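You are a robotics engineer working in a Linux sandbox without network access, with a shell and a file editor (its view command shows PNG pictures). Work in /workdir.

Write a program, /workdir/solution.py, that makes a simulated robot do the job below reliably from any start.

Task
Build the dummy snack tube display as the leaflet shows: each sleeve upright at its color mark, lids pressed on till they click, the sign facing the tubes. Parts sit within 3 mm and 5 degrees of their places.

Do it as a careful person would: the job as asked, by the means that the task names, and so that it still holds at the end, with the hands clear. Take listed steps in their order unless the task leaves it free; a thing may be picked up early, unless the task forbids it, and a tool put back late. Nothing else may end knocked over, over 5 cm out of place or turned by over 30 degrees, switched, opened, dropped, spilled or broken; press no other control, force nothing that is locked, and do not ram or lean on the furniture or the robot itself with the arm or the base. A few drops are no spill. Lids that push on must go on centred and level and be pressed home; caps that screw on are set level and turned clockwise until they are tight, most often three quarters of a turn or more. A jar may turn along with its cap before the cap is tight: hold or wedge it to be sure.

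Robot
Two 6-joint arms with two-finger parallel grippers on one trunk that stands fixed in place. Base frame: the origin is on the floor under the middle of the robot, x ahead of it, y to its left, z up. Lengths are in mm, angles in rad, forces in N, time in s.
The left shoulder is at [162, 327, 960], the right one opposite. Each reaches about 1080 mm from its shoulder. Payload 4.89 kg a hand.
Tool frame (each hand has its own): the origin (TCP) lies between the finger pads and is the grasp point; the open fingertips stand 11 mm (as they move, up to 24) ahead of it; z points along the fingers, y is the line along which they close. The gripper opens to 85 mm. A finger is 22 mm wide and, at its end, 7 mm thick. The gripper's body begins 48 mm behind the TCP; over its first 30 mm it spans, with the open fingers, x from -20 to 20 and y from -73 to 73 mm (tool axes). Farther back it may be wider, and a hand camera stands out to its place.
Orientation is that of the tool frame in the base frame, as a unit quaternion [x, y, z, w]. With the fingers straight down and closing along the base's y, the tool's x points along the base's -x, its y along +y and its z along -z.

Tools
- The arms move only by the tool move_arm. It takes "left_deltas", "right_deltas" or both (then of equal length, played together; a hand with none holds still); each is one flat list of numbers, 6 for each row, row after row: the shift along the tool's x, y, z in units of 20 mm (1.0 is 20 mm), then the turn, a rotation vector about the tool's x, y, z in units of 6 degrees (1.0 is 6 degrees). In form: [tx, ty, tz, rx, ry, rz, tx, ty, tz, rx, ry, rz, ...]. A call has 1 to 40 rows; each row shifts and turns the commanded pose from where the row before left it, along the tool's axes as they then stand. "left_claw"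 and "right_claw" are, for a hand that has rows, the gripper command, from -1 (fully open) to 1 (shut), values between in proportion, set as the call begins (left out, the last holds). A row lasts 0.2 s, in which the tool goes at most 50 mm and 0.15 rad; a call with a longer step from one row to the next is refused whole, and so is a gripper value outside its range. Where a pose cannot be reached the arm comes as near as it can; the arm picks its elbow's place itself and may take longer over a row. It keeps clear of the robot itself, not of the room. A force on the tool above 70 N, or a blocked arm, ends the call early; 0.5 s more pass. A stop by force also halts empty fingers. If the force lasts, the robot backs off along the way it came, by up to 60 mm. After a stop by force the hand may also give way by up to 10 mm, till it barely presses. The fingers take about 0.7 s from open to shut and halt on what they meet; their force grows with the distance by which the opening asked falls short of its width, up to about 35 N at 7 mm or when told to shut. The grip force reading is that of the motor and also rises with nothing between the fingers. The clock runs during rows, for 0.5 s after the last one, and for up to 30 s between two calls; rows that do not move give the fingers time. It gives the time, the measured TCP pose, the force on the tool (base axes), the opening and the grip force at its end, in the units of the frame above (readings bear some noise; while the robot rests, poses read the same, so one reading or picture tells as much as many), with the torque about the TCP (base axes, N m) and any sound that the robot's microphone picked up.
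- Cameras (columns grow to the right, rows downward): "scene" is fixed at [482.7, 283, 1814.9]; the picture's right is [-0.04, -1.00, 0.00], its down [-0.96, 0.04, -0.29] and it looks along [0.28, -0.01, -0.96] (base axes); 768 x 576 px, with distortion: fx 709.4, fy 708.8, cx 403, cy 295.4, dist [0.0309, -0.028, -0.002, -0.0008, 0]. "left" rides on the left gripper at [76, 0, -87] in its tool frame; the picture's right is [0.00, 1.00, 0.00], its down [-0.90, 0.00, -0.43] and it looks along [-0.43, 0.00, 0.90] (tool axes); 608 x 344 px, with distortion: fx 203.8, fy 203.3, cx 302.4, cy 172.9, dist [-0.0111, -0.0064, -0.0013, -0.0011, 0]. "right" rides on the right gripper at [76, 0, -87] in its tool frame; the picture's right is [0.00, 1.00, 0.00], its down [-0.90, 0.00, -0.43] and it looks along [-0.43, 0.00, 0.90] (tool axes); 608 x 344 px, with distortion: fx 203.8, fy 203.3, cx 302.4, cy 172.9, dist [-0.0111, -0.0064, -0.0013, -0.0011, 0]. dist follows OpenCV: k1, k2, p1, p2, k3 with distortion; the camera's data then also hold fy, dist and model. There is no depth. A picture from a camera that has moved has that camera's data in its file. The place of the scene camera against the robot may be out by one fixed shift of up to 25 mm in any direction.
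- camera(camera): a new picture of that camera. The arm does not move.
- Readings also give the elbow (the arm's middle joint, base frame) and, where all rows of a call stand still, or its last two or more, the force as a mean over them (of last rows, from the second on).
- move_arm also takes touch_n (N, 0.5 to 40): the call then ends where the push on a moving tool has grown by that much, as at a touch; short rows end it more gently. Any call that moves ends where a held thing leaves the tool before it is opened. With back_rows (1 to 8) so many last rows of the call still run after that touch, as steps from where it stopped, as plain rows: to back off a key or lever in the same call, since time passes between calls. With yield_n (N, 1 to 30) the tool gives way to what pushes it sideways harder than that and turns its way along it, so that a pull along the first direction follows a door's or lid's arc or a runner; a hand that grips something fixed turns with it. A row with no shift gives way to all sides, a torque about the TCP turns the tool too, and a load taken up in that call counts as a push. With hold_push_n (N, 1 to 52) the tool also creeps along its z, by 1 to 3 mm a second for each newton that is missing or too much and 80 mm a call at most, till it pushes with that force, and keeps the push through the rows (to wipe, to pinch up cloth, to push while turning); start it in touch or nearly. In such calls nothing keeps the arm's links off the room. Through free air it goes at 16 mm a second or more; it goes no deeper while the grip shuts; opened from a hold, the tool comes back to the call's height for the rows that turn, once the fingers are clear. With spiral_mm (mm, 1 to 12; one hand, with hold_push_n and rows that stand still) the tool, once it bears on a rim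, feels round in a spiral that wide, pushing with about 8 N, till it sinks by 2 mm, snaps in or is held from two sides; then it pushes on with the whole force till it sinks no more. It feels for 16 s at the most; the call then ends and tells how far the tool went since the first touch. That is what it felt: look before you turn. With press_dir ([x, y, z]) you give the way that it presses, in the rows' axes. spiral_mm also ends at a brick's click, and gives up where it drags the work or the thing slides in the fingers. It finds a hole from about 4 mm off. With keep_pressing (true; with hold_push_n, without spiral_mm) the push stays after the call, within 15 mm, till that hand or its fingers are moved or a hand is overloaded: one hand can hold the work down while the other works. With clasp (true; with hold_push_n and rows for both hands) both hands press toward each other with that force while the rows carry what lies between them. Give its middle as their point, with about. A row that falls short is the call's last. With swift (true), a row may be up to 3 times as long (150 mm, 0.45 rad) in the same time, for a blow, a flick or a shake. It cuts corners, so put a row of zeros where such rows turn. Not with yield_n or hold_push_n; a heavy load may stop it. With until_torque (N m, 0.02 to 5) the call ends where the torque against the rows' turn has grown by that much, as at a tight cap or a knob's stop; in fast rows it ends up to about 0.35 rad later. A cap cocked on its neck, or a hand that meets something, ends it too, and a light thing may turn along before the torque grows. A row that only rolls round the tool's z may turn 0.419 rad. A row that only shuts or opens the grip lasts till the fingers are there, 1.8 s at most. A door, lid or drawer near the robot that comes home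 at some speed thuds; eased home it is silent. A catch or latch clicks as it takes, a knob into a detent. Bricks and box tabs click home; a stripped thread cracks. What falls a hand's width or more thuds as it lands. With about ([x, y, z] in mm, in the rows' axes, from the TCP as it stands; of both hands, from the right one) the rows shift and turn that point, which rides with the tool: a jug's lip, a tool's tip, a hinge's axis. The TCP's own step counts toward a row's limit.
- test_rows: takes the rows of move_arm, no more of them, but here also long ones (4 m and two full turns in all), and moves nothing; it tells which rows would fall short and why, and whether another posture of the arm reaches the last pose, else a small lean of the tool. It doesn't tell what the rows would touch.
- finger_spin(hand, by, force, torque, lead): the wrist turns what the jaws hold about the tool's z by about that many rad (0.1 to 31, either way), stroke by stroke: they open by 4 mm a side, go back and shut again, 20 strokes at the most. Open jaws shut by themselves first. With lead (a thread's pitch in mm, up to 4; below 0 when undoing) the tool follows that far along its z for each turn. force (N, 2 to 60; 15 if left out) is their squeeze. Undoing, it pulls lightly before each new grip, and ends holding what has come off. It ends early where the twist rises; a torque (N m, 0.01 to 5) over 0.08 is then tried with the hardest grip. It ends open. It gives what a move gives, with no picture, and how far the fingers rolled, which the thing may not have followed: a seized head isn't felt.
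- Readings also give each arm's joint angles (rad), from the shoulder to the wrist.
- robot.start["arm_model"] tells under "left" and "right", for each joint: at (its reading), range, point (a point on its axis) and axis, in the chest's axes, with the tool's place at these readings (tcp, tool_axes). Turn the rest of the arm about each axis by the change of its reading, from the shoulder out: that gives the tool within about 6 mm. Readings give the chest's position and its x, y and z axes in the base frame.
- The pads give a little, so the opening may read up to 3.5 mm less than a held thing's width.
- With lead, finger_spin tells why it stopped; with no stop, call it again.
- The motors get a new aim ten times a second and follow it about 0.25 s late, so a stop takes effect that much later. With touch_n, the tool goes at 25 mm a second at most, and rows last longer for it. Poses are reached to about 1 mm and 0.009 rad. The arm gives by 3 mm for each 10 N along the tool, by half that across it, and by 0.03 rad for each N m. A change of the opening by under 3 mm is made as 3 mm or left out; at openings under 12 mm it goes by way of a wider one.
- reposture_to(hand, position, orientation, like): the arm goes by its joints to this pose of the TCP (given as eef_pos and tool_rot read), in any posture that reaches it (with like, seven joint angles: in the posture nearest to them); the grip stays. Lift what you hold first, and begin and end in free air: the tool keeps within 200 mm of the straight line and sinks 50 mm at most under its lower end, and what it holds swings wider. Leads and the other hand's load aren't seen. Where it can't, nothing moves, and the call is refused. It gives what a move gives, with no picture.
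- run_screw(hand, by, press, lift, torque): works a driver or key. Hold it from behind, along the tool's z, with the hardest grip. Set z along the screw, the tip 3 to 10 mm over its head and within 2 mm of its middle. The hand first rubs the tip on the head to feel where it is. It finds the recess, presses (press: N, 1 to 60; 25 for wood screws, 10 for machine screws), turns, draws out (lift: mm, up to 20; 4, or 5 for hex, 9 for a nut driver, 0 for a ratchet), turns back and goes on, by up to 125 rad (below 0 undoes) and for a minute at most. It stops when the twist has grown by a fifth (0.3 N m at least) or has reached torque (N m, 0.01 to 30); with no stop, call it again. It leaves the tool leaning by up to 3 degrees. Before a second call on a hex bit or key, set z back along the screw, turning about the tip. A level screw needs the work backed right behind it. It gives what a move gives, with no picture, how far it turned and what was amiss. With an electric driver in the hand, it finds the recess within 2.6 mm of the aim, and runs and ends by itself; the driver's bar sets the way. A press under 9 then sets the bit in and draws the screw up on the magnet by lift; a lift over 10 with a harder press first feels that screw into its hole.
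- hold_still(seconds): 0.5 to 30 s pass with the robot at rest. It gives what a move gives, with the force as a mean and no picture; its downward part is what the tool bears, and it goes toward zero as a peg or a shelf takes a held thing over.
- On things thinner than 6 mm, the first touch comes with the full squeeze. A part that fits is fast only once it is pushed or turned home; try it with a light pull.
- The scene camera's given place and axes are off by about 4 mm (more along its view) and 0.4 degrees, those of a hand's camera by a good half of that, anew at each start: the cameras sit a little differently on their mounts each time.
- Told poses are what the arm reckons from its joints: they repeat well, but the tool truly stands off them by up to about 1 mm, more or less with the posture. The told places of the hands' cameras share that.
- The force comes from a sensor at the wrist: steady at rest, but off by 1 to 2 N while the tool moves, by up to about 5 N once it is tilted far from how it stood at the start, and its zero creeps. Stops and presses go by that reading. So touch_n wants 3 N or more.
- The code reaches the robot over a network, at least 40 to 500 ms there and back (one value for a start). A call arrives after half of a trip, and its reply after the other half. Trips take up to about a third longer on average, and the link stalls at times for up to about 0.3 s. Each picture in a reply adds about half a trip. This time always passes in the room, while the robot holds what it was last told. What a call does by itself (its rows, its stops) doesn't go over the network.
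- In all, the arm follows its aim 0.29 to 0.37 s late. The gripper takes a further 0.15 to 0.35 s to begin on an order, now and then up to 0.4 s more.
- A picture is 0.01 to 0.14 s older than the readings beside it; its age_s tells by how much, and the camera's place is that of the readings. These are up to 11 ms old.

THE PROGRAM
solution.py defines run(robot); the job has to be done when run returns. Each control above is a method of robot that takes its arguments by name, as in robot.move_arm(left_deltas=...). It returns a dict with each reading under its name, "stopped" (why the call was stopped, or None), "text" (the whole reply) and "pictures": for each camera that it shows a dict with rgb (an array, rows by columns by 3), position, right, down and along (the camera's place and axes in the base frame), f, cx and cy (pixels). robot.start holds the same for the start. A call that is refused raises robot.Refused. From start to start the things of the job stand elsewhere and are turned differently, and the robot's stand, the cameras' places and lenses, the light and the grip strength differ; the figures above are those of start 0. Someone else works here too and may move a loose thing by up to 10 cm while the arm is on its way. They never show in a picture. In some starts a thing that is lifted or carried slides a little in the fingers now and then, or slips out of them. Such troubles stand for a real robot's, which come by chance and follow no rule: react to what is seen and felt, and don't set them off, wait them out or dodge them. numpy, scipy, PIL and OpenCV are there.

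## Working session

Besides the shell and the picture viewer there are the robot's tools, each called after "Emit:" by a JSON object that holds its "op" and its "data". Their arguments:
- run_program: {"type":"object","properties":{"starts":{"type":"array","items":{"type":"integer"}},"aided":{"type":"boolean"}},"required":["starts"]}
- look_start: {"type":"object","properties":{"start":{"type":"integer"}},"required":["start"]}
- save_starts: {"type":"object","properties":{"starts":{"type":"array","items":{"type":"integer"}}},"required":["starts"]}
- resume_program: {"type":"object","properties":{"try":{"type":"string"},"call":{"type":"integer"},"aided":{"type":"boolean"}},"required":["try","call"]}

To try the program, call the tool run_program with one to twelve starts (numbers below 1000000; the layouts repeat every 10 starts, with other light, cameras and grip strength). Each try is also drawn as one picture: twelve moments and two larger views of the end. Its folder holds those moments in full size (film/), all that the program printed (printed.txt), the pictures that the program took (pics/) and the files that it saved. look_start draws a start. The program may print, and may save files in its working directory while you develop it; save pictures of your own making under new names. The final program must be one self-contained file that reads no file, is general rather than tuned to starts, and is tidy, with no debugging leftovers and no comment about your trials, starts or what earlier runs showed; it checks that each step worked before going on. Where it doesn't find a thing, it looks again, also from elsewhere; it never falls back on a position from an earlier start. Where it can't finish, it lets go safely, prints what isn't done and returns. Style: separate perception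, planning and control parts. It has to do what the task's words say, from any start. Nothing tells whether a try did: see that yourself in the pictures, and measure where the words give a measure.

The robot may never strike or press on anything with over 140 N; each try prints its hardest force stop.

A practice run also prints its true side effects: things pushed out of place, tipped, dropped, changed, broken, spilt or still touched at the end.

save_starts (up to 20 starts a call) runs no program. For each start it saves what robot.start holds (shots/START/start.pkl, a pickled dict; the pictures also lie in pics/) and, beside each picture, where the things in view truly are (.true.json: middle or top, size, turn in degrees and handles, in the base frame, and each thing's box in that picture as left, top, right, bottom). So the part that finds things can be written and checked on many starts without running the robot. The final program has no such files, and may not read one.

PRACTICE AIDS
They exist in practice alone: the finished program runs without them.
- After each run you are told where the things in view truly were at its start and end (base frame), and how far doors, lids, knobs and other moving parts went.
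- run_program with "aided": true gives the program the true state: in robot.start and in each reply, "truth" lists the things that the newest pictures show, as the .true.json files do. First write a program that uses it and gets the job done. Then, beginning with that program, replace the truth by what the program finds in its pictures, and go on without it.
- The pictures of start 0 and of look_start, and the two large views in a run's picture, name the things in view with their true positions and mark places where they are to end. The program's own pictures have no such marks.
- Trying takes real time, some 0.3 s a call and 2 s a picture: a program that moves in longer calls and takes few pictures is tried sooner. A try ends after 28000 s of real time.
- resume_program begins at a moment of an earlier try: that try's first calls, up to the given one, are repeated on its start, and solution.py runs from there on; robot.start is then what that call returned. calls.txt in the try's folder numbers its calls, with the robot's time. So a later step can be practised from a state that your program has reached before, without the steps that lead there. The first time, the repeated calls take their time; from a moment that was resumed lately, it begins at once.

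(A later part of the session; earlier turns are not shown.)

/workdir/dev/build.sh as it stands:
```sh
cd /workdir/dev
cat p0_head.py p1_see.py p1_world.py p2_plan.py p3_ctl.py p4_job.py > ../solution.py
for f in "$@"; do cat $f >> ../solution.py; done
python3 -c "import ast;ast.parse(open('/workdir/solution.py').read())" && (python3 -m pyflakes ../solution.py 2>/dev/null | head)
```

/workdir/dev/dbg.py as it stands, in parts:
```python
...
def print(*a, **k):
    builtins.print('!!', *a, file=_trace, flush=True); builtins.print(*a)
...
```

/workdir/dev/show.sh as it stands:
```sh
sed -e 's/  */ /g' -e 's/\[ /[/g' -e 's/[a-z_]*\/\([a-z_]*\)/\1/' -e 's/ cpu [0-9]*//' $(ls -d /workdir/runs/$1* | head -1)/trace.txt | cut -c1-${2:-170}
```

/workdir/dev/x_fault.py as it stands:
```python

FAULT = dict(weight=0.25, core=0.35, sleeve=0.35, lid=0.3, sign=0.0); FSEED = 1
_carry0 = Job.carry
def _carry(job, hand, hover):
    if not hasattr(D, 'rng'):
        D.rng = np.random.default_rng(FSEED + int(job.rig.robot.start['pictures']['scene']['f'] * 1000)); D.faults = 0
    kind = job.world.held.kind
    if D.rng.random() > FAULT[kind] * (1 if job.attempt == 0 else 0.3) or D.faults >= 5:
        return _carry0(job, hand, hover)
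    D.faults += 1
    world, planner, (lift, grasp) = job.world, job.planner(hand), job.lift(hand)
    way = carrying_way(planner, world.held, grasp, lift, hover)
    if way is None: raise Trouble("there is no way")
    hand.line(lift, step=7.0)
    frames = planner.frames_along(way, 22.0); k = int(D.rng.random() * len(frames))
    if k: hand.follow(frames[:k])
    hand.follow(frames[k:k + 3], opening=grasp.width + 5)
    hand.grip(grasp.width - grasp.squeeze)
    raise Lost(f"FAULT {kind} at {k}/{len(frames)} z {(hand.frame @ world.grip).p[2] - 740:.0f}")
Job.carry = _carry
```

View /workdir/runs/043_start108/film.png

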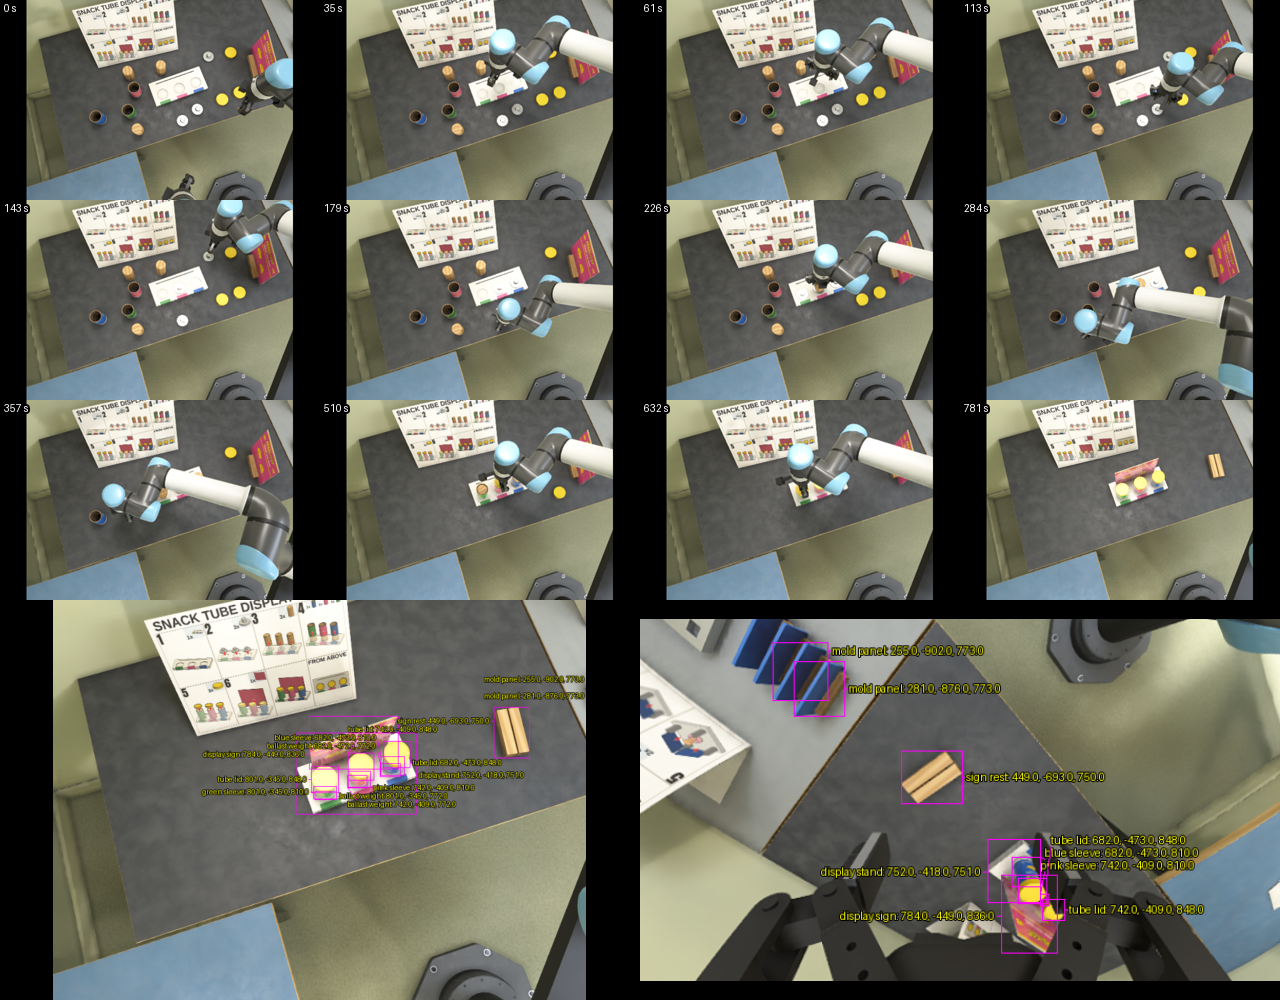

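```bash
cd /workdir; python3 - <<'E'
import cv2
im=cv2.imread('runs/043_start108/film/11_781s.png'); print(im.shape)
a=cv2.resize(im[0:200,120:460],None,fx=3.6,fy=3.6,interpolation=cv2.INTER_CUBIC)
cv2.imwrite('tmp/m.png',a)
E
ls pics | head
```

```text
(400, 640, 3)
```

View /workdir/tmp/m.png

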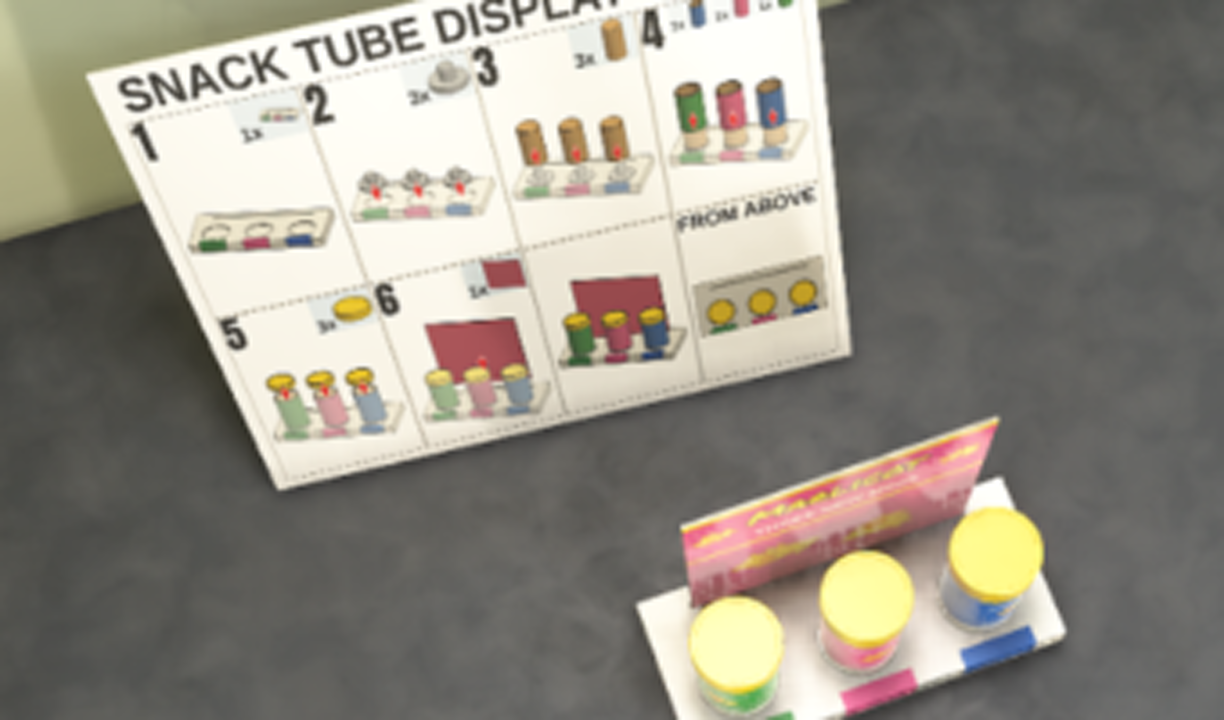

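```bash
cd /workdir/dev; sh show.sh 041_start64 170 | awk '/setting up the sign/{f=1} f' | grep -v "true sign\|steady_sign\|line_up_sign\|measure_stand\|insert_sign l" | head -50; sh build.sh dbg.py x_fault.py
```

```text
--- step 19 call 247: setting up the sign
 . 545.5 park l n19 open=85 p[373.3 633.9 1101.2] e[-0.2 -0.8 1.2] r[1 7 -1] F[0.9 -0.2 -0.5] T[3 13 -1] w85.2/0.0 
 . 552.2 look_at r n29 p[851.9 -78. 1015.7] e[0.1 0.3 0.1] r[1 -3 -3] F[-0.5 0.2 -0.8] T[-3 -8 -1] w85.2/0.0 
 # 97 right look_at
 . 554.5 look_at r n5 p[868.2 -59.3 1015.2] e[0.3 -0.2 -0.4] r[0 6 2] F[-0.5 0.3 -0.3] T[-2 -7 0] w85.2/0.1 
 # 98 right look_at
 measure_sign True [917.5 -113.8 832.7] yaw -150.5 tilt 1.6 err[1.5 2.2 -2.3] tilt 2
 . 562.8 grip_sign r n17 open=40 p[858.3 -151.2 970.2] e[-0.6 0.1 0.3] r[2 -3 2] F[0. 0. 0.2] T[0 -1 0] w39.6/0.1 
 # 99 right grip_sign
!! setting up the sign: the sign is not where it was
--- step 20 call 254: getting clear
--- step 21 call 254: setting up the sign
 . 568.4 look_at r n20 p[855.7 -77.8 1012.8] e[0.9 -0.2 0.3] r[-1 1 0] F[-0.6 -0.2 -0.8] T[2 -10 1] w39.6/0.0 
 # 100 right look_at
 . 570.5 look_at r n4 p[861.5 -67.1 1011.6] e[-0.5 0.2 -0.9] r[3 3 4] F[-0.3 0.5 -0.4] T[-5 -3 -2] w39.6/0.1 
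 # 101 right look_at
 measure_sign True [917.6 -114.4 832. ] yaw -150.3 tilt 1.8 err[1.6 1.6 -3. ] tilt 2
 . 578.4 grip_sign r n18 open=40 p[859.3 -153.2 969.3] e[0.1 -0.4 0.3] r[0 0 0] F[-0.2 -0.3 0.2] T[5 -3 0] w39.6/0.2 
 # 102 right grip_sign
 measure_sign True [918.1 -115.3 830.3] yaw -150.1 tilt 2.4 err[2.1 0.7 -4.7] tilt 2
 . 582.5 grip_sign r n4 touch=6 p[859.5 -152.4 912.5] e[0.4 0.8 0.3] r[-3 3 -3] F[0. -0.7 0.7] T[9 0 0] w39.6/0.0 
 # 103 right grip_sign
 . 584.2 grip_sign r n2 p[858.9 -153.6 911.7] e[-0.2 -0.4 -0.4] r[-2 2 -3] F[0. 0. 0.8] T[0 0 0] w39.6/0.0 
 . 586.5 grip_sign r n3 open=0 p[858.7 -153.6 911.7] e[-0.4 -0.4 -0.4] r[6 -4 -1] F[-0.4 0.3 0.8] T[5 1 4] w2.7/29.7 
 # 104 right grip_sign
 . 588.9 carry r n5 p[858.6 -153.8 942.6] e[-0.1 -0.1 0.4] r[2 -4 -3] F[-0.6 -0.1 -1. ] T[0 -4 -1] w2.7/29.9 
 . 593.4 carry r n18 p[685.4 -62.8 938.2] e[0. 0.6 0.4] r[-2 1 -3] F[-0.1 -0.6 -0.8] T[5 -1 -2] w2.7/29.5 
 . 600.2 look_at l n29 p[533.5 5.6 957.8] e[0.6 -0.5 -0.3] r[0 2 4] F[-0.7 -0.2 0.6] T[1 6 6] w85.2/0.1 
 # 105 left look_at
 measure_held True SLID [-2.8 0.6 -5.5] 0.1 err[-0. -0.8 0.5] tilt 0
 . 613.1 look_at l n40 p[471.1 111.4 924.5] e[-100.5 2.2 -39. ] r[-1 7 -976] F[2.4 0.5 0. ] T[-8 16 -28] w85.2/0.1 
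 . 616.0 look_at l n10 p[571.8 109.3 964. ] e[0.2 0.1 0.5] r[5 1 2] F[0.8 -0.2 0.9] T[7 14 -1] w85.2/0.0 
 # 106 left look_at
 measure_sign True [698. 3.5 861.6] yaw -100.4 tilt 0.4 err[-1. -0.5 0.6] tilt 0
 . 620.8 grip_sign l n13 open=40 p[719.5 121.4 975.5] e[-0.4 0.2 0.5] r[-1 2 1] F[2.2 0.4 0.7] T[2 15 -20] w40.5/0.1 
 # 107 left grip_sign
 measure_sign True [698.2 3.4 861.3] yaw -100.4 tilt 0.4 err[-0.8 -0.6 0.3] tilt 0
 . 624.7 grip_sign l n4 touch=6 p[713. 79.9 939.1] e[0.5 0.5 -0.5] r[-1 0 2] F[2.1 0.6 0.7] T[0 15 -19] w40.5/0.0 
 # 108 left grip_sign
 . 626.4 grip_sign l n2 p[712.8 79.9 938.8] e[0.2 0.5 -0.8] r[-1 0 1] F[2.1 0.7 0.9] T[1 15 -19] w40.5/0.0 
 . 628.5 grip_sign l n3 open=0 p[712.6 79.8 939.9] e[-0. 0.4 0.3] r[-2 -2 3] F[1.8 0.7 0.8] T[-4 12 -17] w2.7/30.1 
 # 109 left grip_sign
 . 630.9 release r n3 open=15 p[685.4 -62.7 938. ] e[0. 0.7 0.2] r[-2 1 -5] F[0.3 0.1 0.3] T[-2 3 0] w14.7/0.0 
 . 632.9 release r n6 p[685.6 -62.7 997.7] e[0.2 0.7 -0.1] r[-2 1 -5] F[-0.4 -0.1 0.2] T[2 -7 -2] w14.7/0.1 
 . 639.1 park r n26 open=85 p[374.1 -633.5 1101.6] e[0.6 0.8 1.6] r[0 -7 -1] F[0. -0.2 -0.2] T[5 -1 1] w85.2/0.1 
 . 641.1 carry l n3 p[712.7 79.3 959.8] e[-0.2 -0.8 -0.2] r[3 1 -1] F[2.3 0.4 -0.7] T[-3 16 -23] w2.7/29.6 
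 . 648.7 carry l n34 p[858.3 401.9 945.8] e[0.3 -0.4 0.5] r[6 1 -4] F[1.6 0.2 0.1] T[11 16 -15] w2.7/29.7 
 . 657.5 look_at r n39 p[818.3 199. 1013.4] e[0.2 1.1 1.5] r[-1 -1 -3] F[-1.4 0. 1. ] T[-6 -10 -13] w85.2/0.1 
 # 110 right look_at
 register True [1.7 -4.2 3.1]
```

Emit:
{"op": "run_program", "data": {"starts": [70,71,72,73,75,77], "aided": true}}

```text
start 70: the program ran to its end; ended at 926 s after 396 calls; force stops 0; side effects: none; picture: runs/044_start70/film.png
truly, at the start (base frame, mm): display stand middle [809.0, 293.0, 751.0], turned -88.0 degrees; ballast weight middle [704.0, 99.0, 754.0], turned -179.0 degrees; wooden core middle [752.0, 489.0, 781.0], turned -59.0 degrees; green sleeve middle [754.0, 579.0, 783.0], turned 65.0 degrees; ballast weight middle [944.0, 350.0, 754.0], turned -56.0 degrees; wooden core middle [664.0, 391.0, 781.0], turned 46.0 degrees; pink sleeve middle [843.0, 582.0, 783.0], turned 11.0 degrees; ballast weight middle [680.0, 253.0, 754.0], turned 141.0 degrees; wooden core middle [870.0, 480.0, 781.0], turned 95.0 degrees; blue sleeve middle [668.0, 620.0, 783.0], turned -111.0 degrees; display sign middle [830.0, -108.0, 835.0], turned -162.0 degrees; tube lid middle [673.0, -7.0, 747.0], turned 149.0 degrees; tube lid middle [857.0, 92.0, 747.0], turned 74.0 degrees; tube lid middle [975.0, 64.0, 747.0], turned 166.0 degrees; mold panel middle [818.0, -479.0, 773.0], turned 0.0 degrees; mold panel middle [818.0, -443.0, 773.0], turned 0.0 degrees
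truly, at the end (base frame, mm): display stand middle [809.0, 293.0, 751.0], turned -88.0 degrees; ballast weight middle [799.0, 206.0, 772.0], turned -178.0 degrees; green sleeve middle [792.0, 379.0, 810.0], turned 35.0 degrees; ballast weight middle [792.0, 379.0, 772.0], turned -56.0 degrees; pink sleeve middle [796.0, 292.0, 810.0], turned 70.0 degrees; ballast weight middle [795.0, 292.0, 772.0], turned 141.0 degrees; blue sleeve middle [799.0, 206.0, 810.0], turned -111.0 degrees; display sign middle [854.0, 295.0, 836.0], turned -88.0 degrees; tube lid middle [792.0, 379.0, 848.0], turned 149.0 degrees; tube lid middle [796.0, 292.0, 848.0], turned 74.0 degrees; tube lid middle [799.0, 206.0, 848.0], turned 127.0 degrees
adding a core: FAULT core at 18/21 z 60
adding a core: FAULT core at 0/11 z 40
setting a core upright: FAULT core at 3/17 z 32
adding a core: FAULT core at 1/23 z 21
adding a core: FAULT core at 4/24 z 21
The display is built.
t=926 cpu=140 pics=150

start 71: the program ran to its end; ended at 939 s after 407 calls; force stops 0; side effects: none; picture: runs/044_start71/film.png
truly, at the start (base frame, mm): display stand middle [766.0, 323.0, 751.0], turned 139.0 degrees; ballast weight middle [652.0, 117.0, 754.0], turned -93.0 degrees; wooden core middle [744.0, 671.0, 781.0], turned 74.0 degrees; green sleeve middle [775.0, 570.0, 783.0], turned 13.0 degrees; ballast weight middle [967.0, 257.0, 754.0], turned 4.0 degrees; wooden core middle [856.0, 672.0, 781.0], turned 107.0 degrees; pink sleeve middle [954.0, 567.0, 783.0], turned 56.0 degrees; ballast weight middle [981.0, 132.0, 754.0], turned 146.0 degrees; wooden core middle [981.0, 396.0, 781.0], turned 44.0 degrees; blue sleeve middle [690.0, 515.0, 783.0], turned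 151.0 degrees; display sign middle [877.0, -129.0, 835.0], turned -172.0 degrees; tube lid middle [745.0, -54.0, 747.0], turned 19.0 degrees; tube lid middle [800.0, 105.0, 747.0], turned -21.0 degrees; tube lid middle [882.0, 6.0, 747.0], turned -92.0 degrees
truly, at the end (base frame, mm): display stand middle [766.0, 323.0, 751.0], turned 139.0 degrees; ballast weight middle [841.0, 277.0, 772.0], turned -93.0 degrees; green sleeve middle [842.0, 277.0, 810.0], turned 12.0 degrees; ballast weight middle [776.0, 334.0, 772.0], turned 1.0 degrees; pink sleeve middle [776.0, 334.0, 810.0], turned 55.0 degrees; ballast weight middle [709.0, 391.0, 772.0], turned 141.0 degrees; blue sleeve middle [709.0, 392.0, 810.0], turned -132.0 degrees; display sign middle [737.0, 289.0, 836.0], turned 139.0 degrees; tube lid middle [709.0, 392.0, 848.0], turned 19.0 degrees; tube lid middle [776.0, 334.0, 848.0], turned -19.0 degrees; tube lid middle [842.0, 277.0, 849.0], turned -92.0 degrees
adding a weight: FAULT weight at 6/12 z 38
setting a weight upright: FAULT weight at 2/10 z 27
adding a weight: FAULT weight at 2/27 z 21
adding a weight: stopped in row 5 (left hand): the held thing left the tool; the commanded pose is now the measured one
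adding a sleeve: FAULT sleeve at 18/23 z 123
setting a sleeve upright: FAULT sleeve at 7/12 z 20
The display is built.
t=939 cpu=154 pics=152

start 72: the program ran to its end; ended at 795 s after 367 calls; force stops 0; side effects: none; picture: runs/044_start72/film.png
truly, at the start (base frame, mm): display stand middle [820.0, 306.0, 751.0], turned -90.0 degrees; ballast weight middle [956.0, 229.0, 754.0], turned 6.0 degrees; wooden core middle [711.0, 684.0, 781.0], turned 75.0 degrees; green sleeve middle [788.0, 551.0, 783.0], turned -105.0 degrees; ballast weight middle [670.0, 169.0, 754.0], turned -35.0 degrees; wooden core middle [972.0, 438.0, 781.0], turned -61.0 degrees; pink sleeve middle [967.0, 556.0, 783.0], turned -126.0 degrees; ballast weight middle [924.0, 116.0, 754.0], turned 13.0 degrees; wooden core middle [710.0, 444.0, 781.0], turned 36.0 degrees; blue sleeve middle [678.0, 566.0, 783.0], turned 159.0 degrees; display sign middle [772.0, -129.0, 835.0], turned -150.0 degrees; tube lid middle [667.0, -6.0, 747.0], turned 3.0 degrees; tube lid middle [771.0, 86.0, 747.0], turned -99.0 degrees; tube lid middle [933.0, -35.0, 747.0], turned 97.0 degrees; sign rest middle [771.0, -127.0, 750.0], turned -60.0 degrees
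truly, at the end (base frame, mm): display stand middle [820.0, 306.0, 751.0], turned -90.0 degrees; ballast weight middle [806.0, 306.0, 772.0], turned 7.0 degrees; green sleeve middle [808.0, 393.0, 810.0], turned -109.0 degrees; ballast weight middle [807.0, 393.0, 772.0], turned -35.0 degrees; pink sleeve middle [806.0, 307.0, 810.0], turned -115.0 degrees; ballast weight middle [806.0, 219.0, 772.0], turned 13.0 degrees; blue sleeve middle [806.0, 219.0, 810.0], turned 159.0 degrees; display sign middle [865.0, 306.0, 836.0], turned -90.0 degrees; tube lid middle [806.0, 219.0, 848.0], turned 2.0 degrees; tube lid middle [806.0, 307.0, 848.0], turned -112.0 degrees; tube lid middle [808.0, 393.0, 848.0], turned 67.0 degrees
adding a core: FAULT core at 19/44 z 21
adding a sleeve: FAULT sleeve at 1/18 z 20
adding a lid: FAULT lid at 7/25 z 22
The display is built.
t=795 cpu=105 pics=140

start 73: the program ran to its end; ended at 1009 s after 470 calls; force stops 0; side effects: none; picture: runs/044_start73/film.png
truly, at the start (base frame, mm): display stand middle [851.0, 446.0, 751.0], turned -91.0 degrees; ballast weight middle [656.0, 307.0, 754.0], turned 160.0 degrees; wooden core middle [972.0, 466.0, 781.0], turned 116.0 degrees; green sleeve middle [710.0, 441.0, 783.0], turned 141.0 degrees; ballast weight middle [756.0, 173.0, 754.0], turned -173.0 degrees; wooden core middle [973.0, 265.0, 781.0], turned -42.0 degrees; pink sleeve middle [856.0, 688.0, 783.0], turned -175.0 degrees; ballast weight middle [909.0, 168.0, 754.0], turned 94.0 degrees; wooden core middle [986.0, 665.0, 781.0], turned -162.0 degrees; blue sleeve middle [690.0, 585.0, 783.0], turned -99.0 degrees; display sign middle [796.0, -123.0, 835.0], turned -146.0 degrees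; tube lid middle [700.0, 14.0, 747.0], turned -34.0 degrees; tube lid middle [823.0, 87.0, 747.0], turned -166.0 degrees; tube lid middle [998.0, 71.0, 747.0], turned 53.0 degrees
truly, at the end (base frame, mm): display stand middle [851.0, 446.0, 751.0], turned -91.0 degrees; ballast weight middle [837.0, 445.0, 772.0], turned 163.0 degrees; green sleeve middle [837.0, 533.0, 810.0], turned 150.0 degrees; ballast weight middle [838.0, 533.0, 772.0], turned -174.0 degrees; pink sleeve middle [837.0, 445.0, 810.0], turned -166.0 degrees; ballast weight middle [835.0, 359.0, 772.0], turned 94.0 degrees; blue sleeve middle [834.0, 359.0, 810.0], turned -99.0 degrees; display sign middle [896.0, 446.0, 836.0], turned -91.0 degrees; tube lid middle [837.0, 533.0, 848.0], turned -34.0 degrees; tube lid middle [837.0, 445.0, 848.0], turned -166.0 degrees; tube lid middle [834.0, 359.0, 848.0], turned -17.0 degrees
adding a weight: FAULT weight at 1/13 z 33
adding a core: FAULT core at 11/21 z 45
setting up the sign: the sign doesn't go down the slot
setting up the sign: the sign doesn't go down the slot
setting up the sign: the sign doesn't go down the slot
The display is built.
t=1009 cpu=154 pics=181

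start 75: the program ran to its end; ended at 1111 s after 444 calls; force stops 0; side effects: none; picture: runs/044_start75/film.png
truly, at the start (base frame, mm): display stand middle [824.0, 327.0, 751.0], turned 148.0 degrees; ballast weight middle [671.0, 128.0, 754.0], turned -96.0 degrees; wooden core middle [762.0, 520.0, 781.0], turned 113.0 degrees; green sleeve middle [760.0, 611.0, 783.0], turned 25.0 degrees; ballast weight middle [800.0, 138.0, 754.0], turned -56.0 degrees; wooden core middle [990.0, 556.0, 781.0], turned -38.0 degrees; pink sleeve middle [869.0, 545.0, 783.0], turned -87.0 degrees; ballast weight middle [968.0, 114.0, 754.0], turned -166.0 degrees; wooden core middle [829.0, 688.0, 781.0], turned 178.0 degrees; blue sleeve middle [687.0, 717.0, 783.0], turned -11.0 degrees; display sign middle [825.0, -119.0, 835.0], turned -164.0 degrees; tube lid middle [700.0, -27.0, 747.0], turned -20.0 degrees; tube lid middle [864.0, 47.0, 747.0], turned 97.0 degrees; tube lid middle [973.0, -12.0, 747.0], turned 40.0 degrees; mold panel middle [818.0, -443.0, 773.0], turned 0.0 degrees; mold panel middle [818.0, -407.0, 773.0], turned 0.0 degrees
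truly, at the end (base frame, mm): display stand middle [824.0, 327.0, 751.0], turned 148.0 degrees; ballast weight middle [832.0, 339.0, 772.0], turned -92.0 degrees; green sleeve middle [906.0, 294.0, 810.0], turned 5.0 degrees; ballast weight middle [757.0, 385.0, 772.0], turned -56.0 degrees; pink sleeve middle [831.0, 339.0, 810.0], turned -88.0 degrees; blue sleeve middle [758.0, 385.0, 810.0], turned -10.0 degrees; display sign middle [801.0, 289.0, 836.0], turned 148.0 degrees; tube lid middle [758.0, 385.0, 848.0], turned -20.0 degrees; tube lid middle [831.0, 339.0, 848.0], turned 110.0 degrees; tube lid middle [906.0, 294.0, 848.0], turned 40.0 degrees
adding a weight: FAULT weight at 4/14 z 40
adding a weight: the weight is not where it was
adding a weight: FAULT weight at 3/17 z 21
adding a core: FAULT core at 15/20 z 88
adding a sleeve: FAULT sleeve at 11/27 z 20
adding a lid: FAULT lid at 5/19 z 37
The display is built.
t=1111 cpu=182 pics=167

start 77: the program ran to its end; ended at 960 s after 427 calls; force stops 0; side effects: none; picture: runs/044_start77/film.png
truly, at the start (base frame, mm): display stand middle [849.0, -453.0, 751.0], turned -98.0 degrees; ballast weight middle [751.0, -673.0, 754.0], turned 38.0 degrees; wooden core middle [608.0, -425.0, 781.0], turned 50.0 degrees; green sleeve middle [1053.0, -161.0, 783.0], turned 81.0 degrees; ballast weight middle [709.0, -306.0, 754.0], turned -92.0 degrees; wooden core middle [789.0, -208.0, 781.0], turned 12.0 degrees; pink sleeve middle [938.0, -234.0, 783.0], turned -98.0 degrees; ballast weight middle [475.0, -781.0, 754.0], turned -132.0 degrees; wooden core middle [1079.0, -256.0, 781.0], turned 105.0 degrees; blue sleeve middle [890.0, -134.0, 783.0], turned -68.0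 degrees; display sign middle [510.0, -690.0, 835.0], turned 137.0 degrees; tube lid middle [542.0, -522.0, 747.0], turned -70.0 degrees; tube lid middle [632.0, -603.0, 747.0], turned 138.0 degrees; tube lid middle [786.0, -767.0, 747.0], turned 162.0 degrees; sign rest middle [512.0, -687.0, 750.0], turned -133.0 degrees
truly, at the end (base frame, mm): display stand middle [849.0, -453.0, 751.0], turned -98.0 degrees; ballast weight middle [836.0, -452.0, 772.0], turned 38.0 degrees; green sleeve middle [848.0, -366.0, 810.0], turned 174.0 degrees; ballast weight middle [848.0, -366.0, 772.0], turned -87.0 degrees; pink sleeve middle [836.0, -452.0, 810.0], turned -35.0 degrees; ballast weight middle [822.0, -538.0, 772.0], turned -132.0 degrees; blue sleeve middle [822.0, -538.0, 810.0], turned -68.0 degrees; display sign middle [893.0, -461.0, 836.0], turned -98.0 degrees; tube lid middle [822.0, -538.0, 848.0], turned -71.0 degrees; tube lid middle [836.0, -452.0, 848.0], turned 138.0 degrees; tube lid middle [848.0, -366.0, 848.0], turned 114.0 degrees; sign rest middle [512.0, -687.0, 750.0], turned -133.0 degrees; mold panel middle [316.0, -911.0, 773.0], turned -45.0 degrees
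adding a weight: the weight is no longer there
adding a core: FAULT core at 3/18 z 21
adding a sleeve: FAULT sleeve at 16/22 z 129
adding a sleeve: FAULT sleeve at 17/25 z 138
adding a lid: FAULT lid at 11/36 z 21
The display is built.
t=960 cpu=161 pics=161
```

```bash
cd /workdir; ls; ls dev
```

```text
bak
dev
pics
runs
shots
solution.py
start0
tmp
build.sh
dbg.py
e1.py
e2.py
e3.py
good_043.txt
lib.py
lib0.py
logs.py
m1.py
mk_held.py
mk_locs.py
mont.py
old
p0_head.py
p1_see.py
p1_world.py
p2_plan.py
p3_ctl.py
p4_job.py
resume.py
sg.sh
show.sh
sub.py
sumry.sh
t2.py
t3.py
t_bore.py
t_cal.py
t_cal2.py
t_case.py
t_dims.py
t_fall.py
t_find.py
t_grip.py
t_hand.py
t_held.py
t_kin.py
t_loc.py
t_locs.py
t_pdims.py
t_pink.py
t_plan.py
t_srv.py
x_dent.py
x_fault.py
x_sign.py
```

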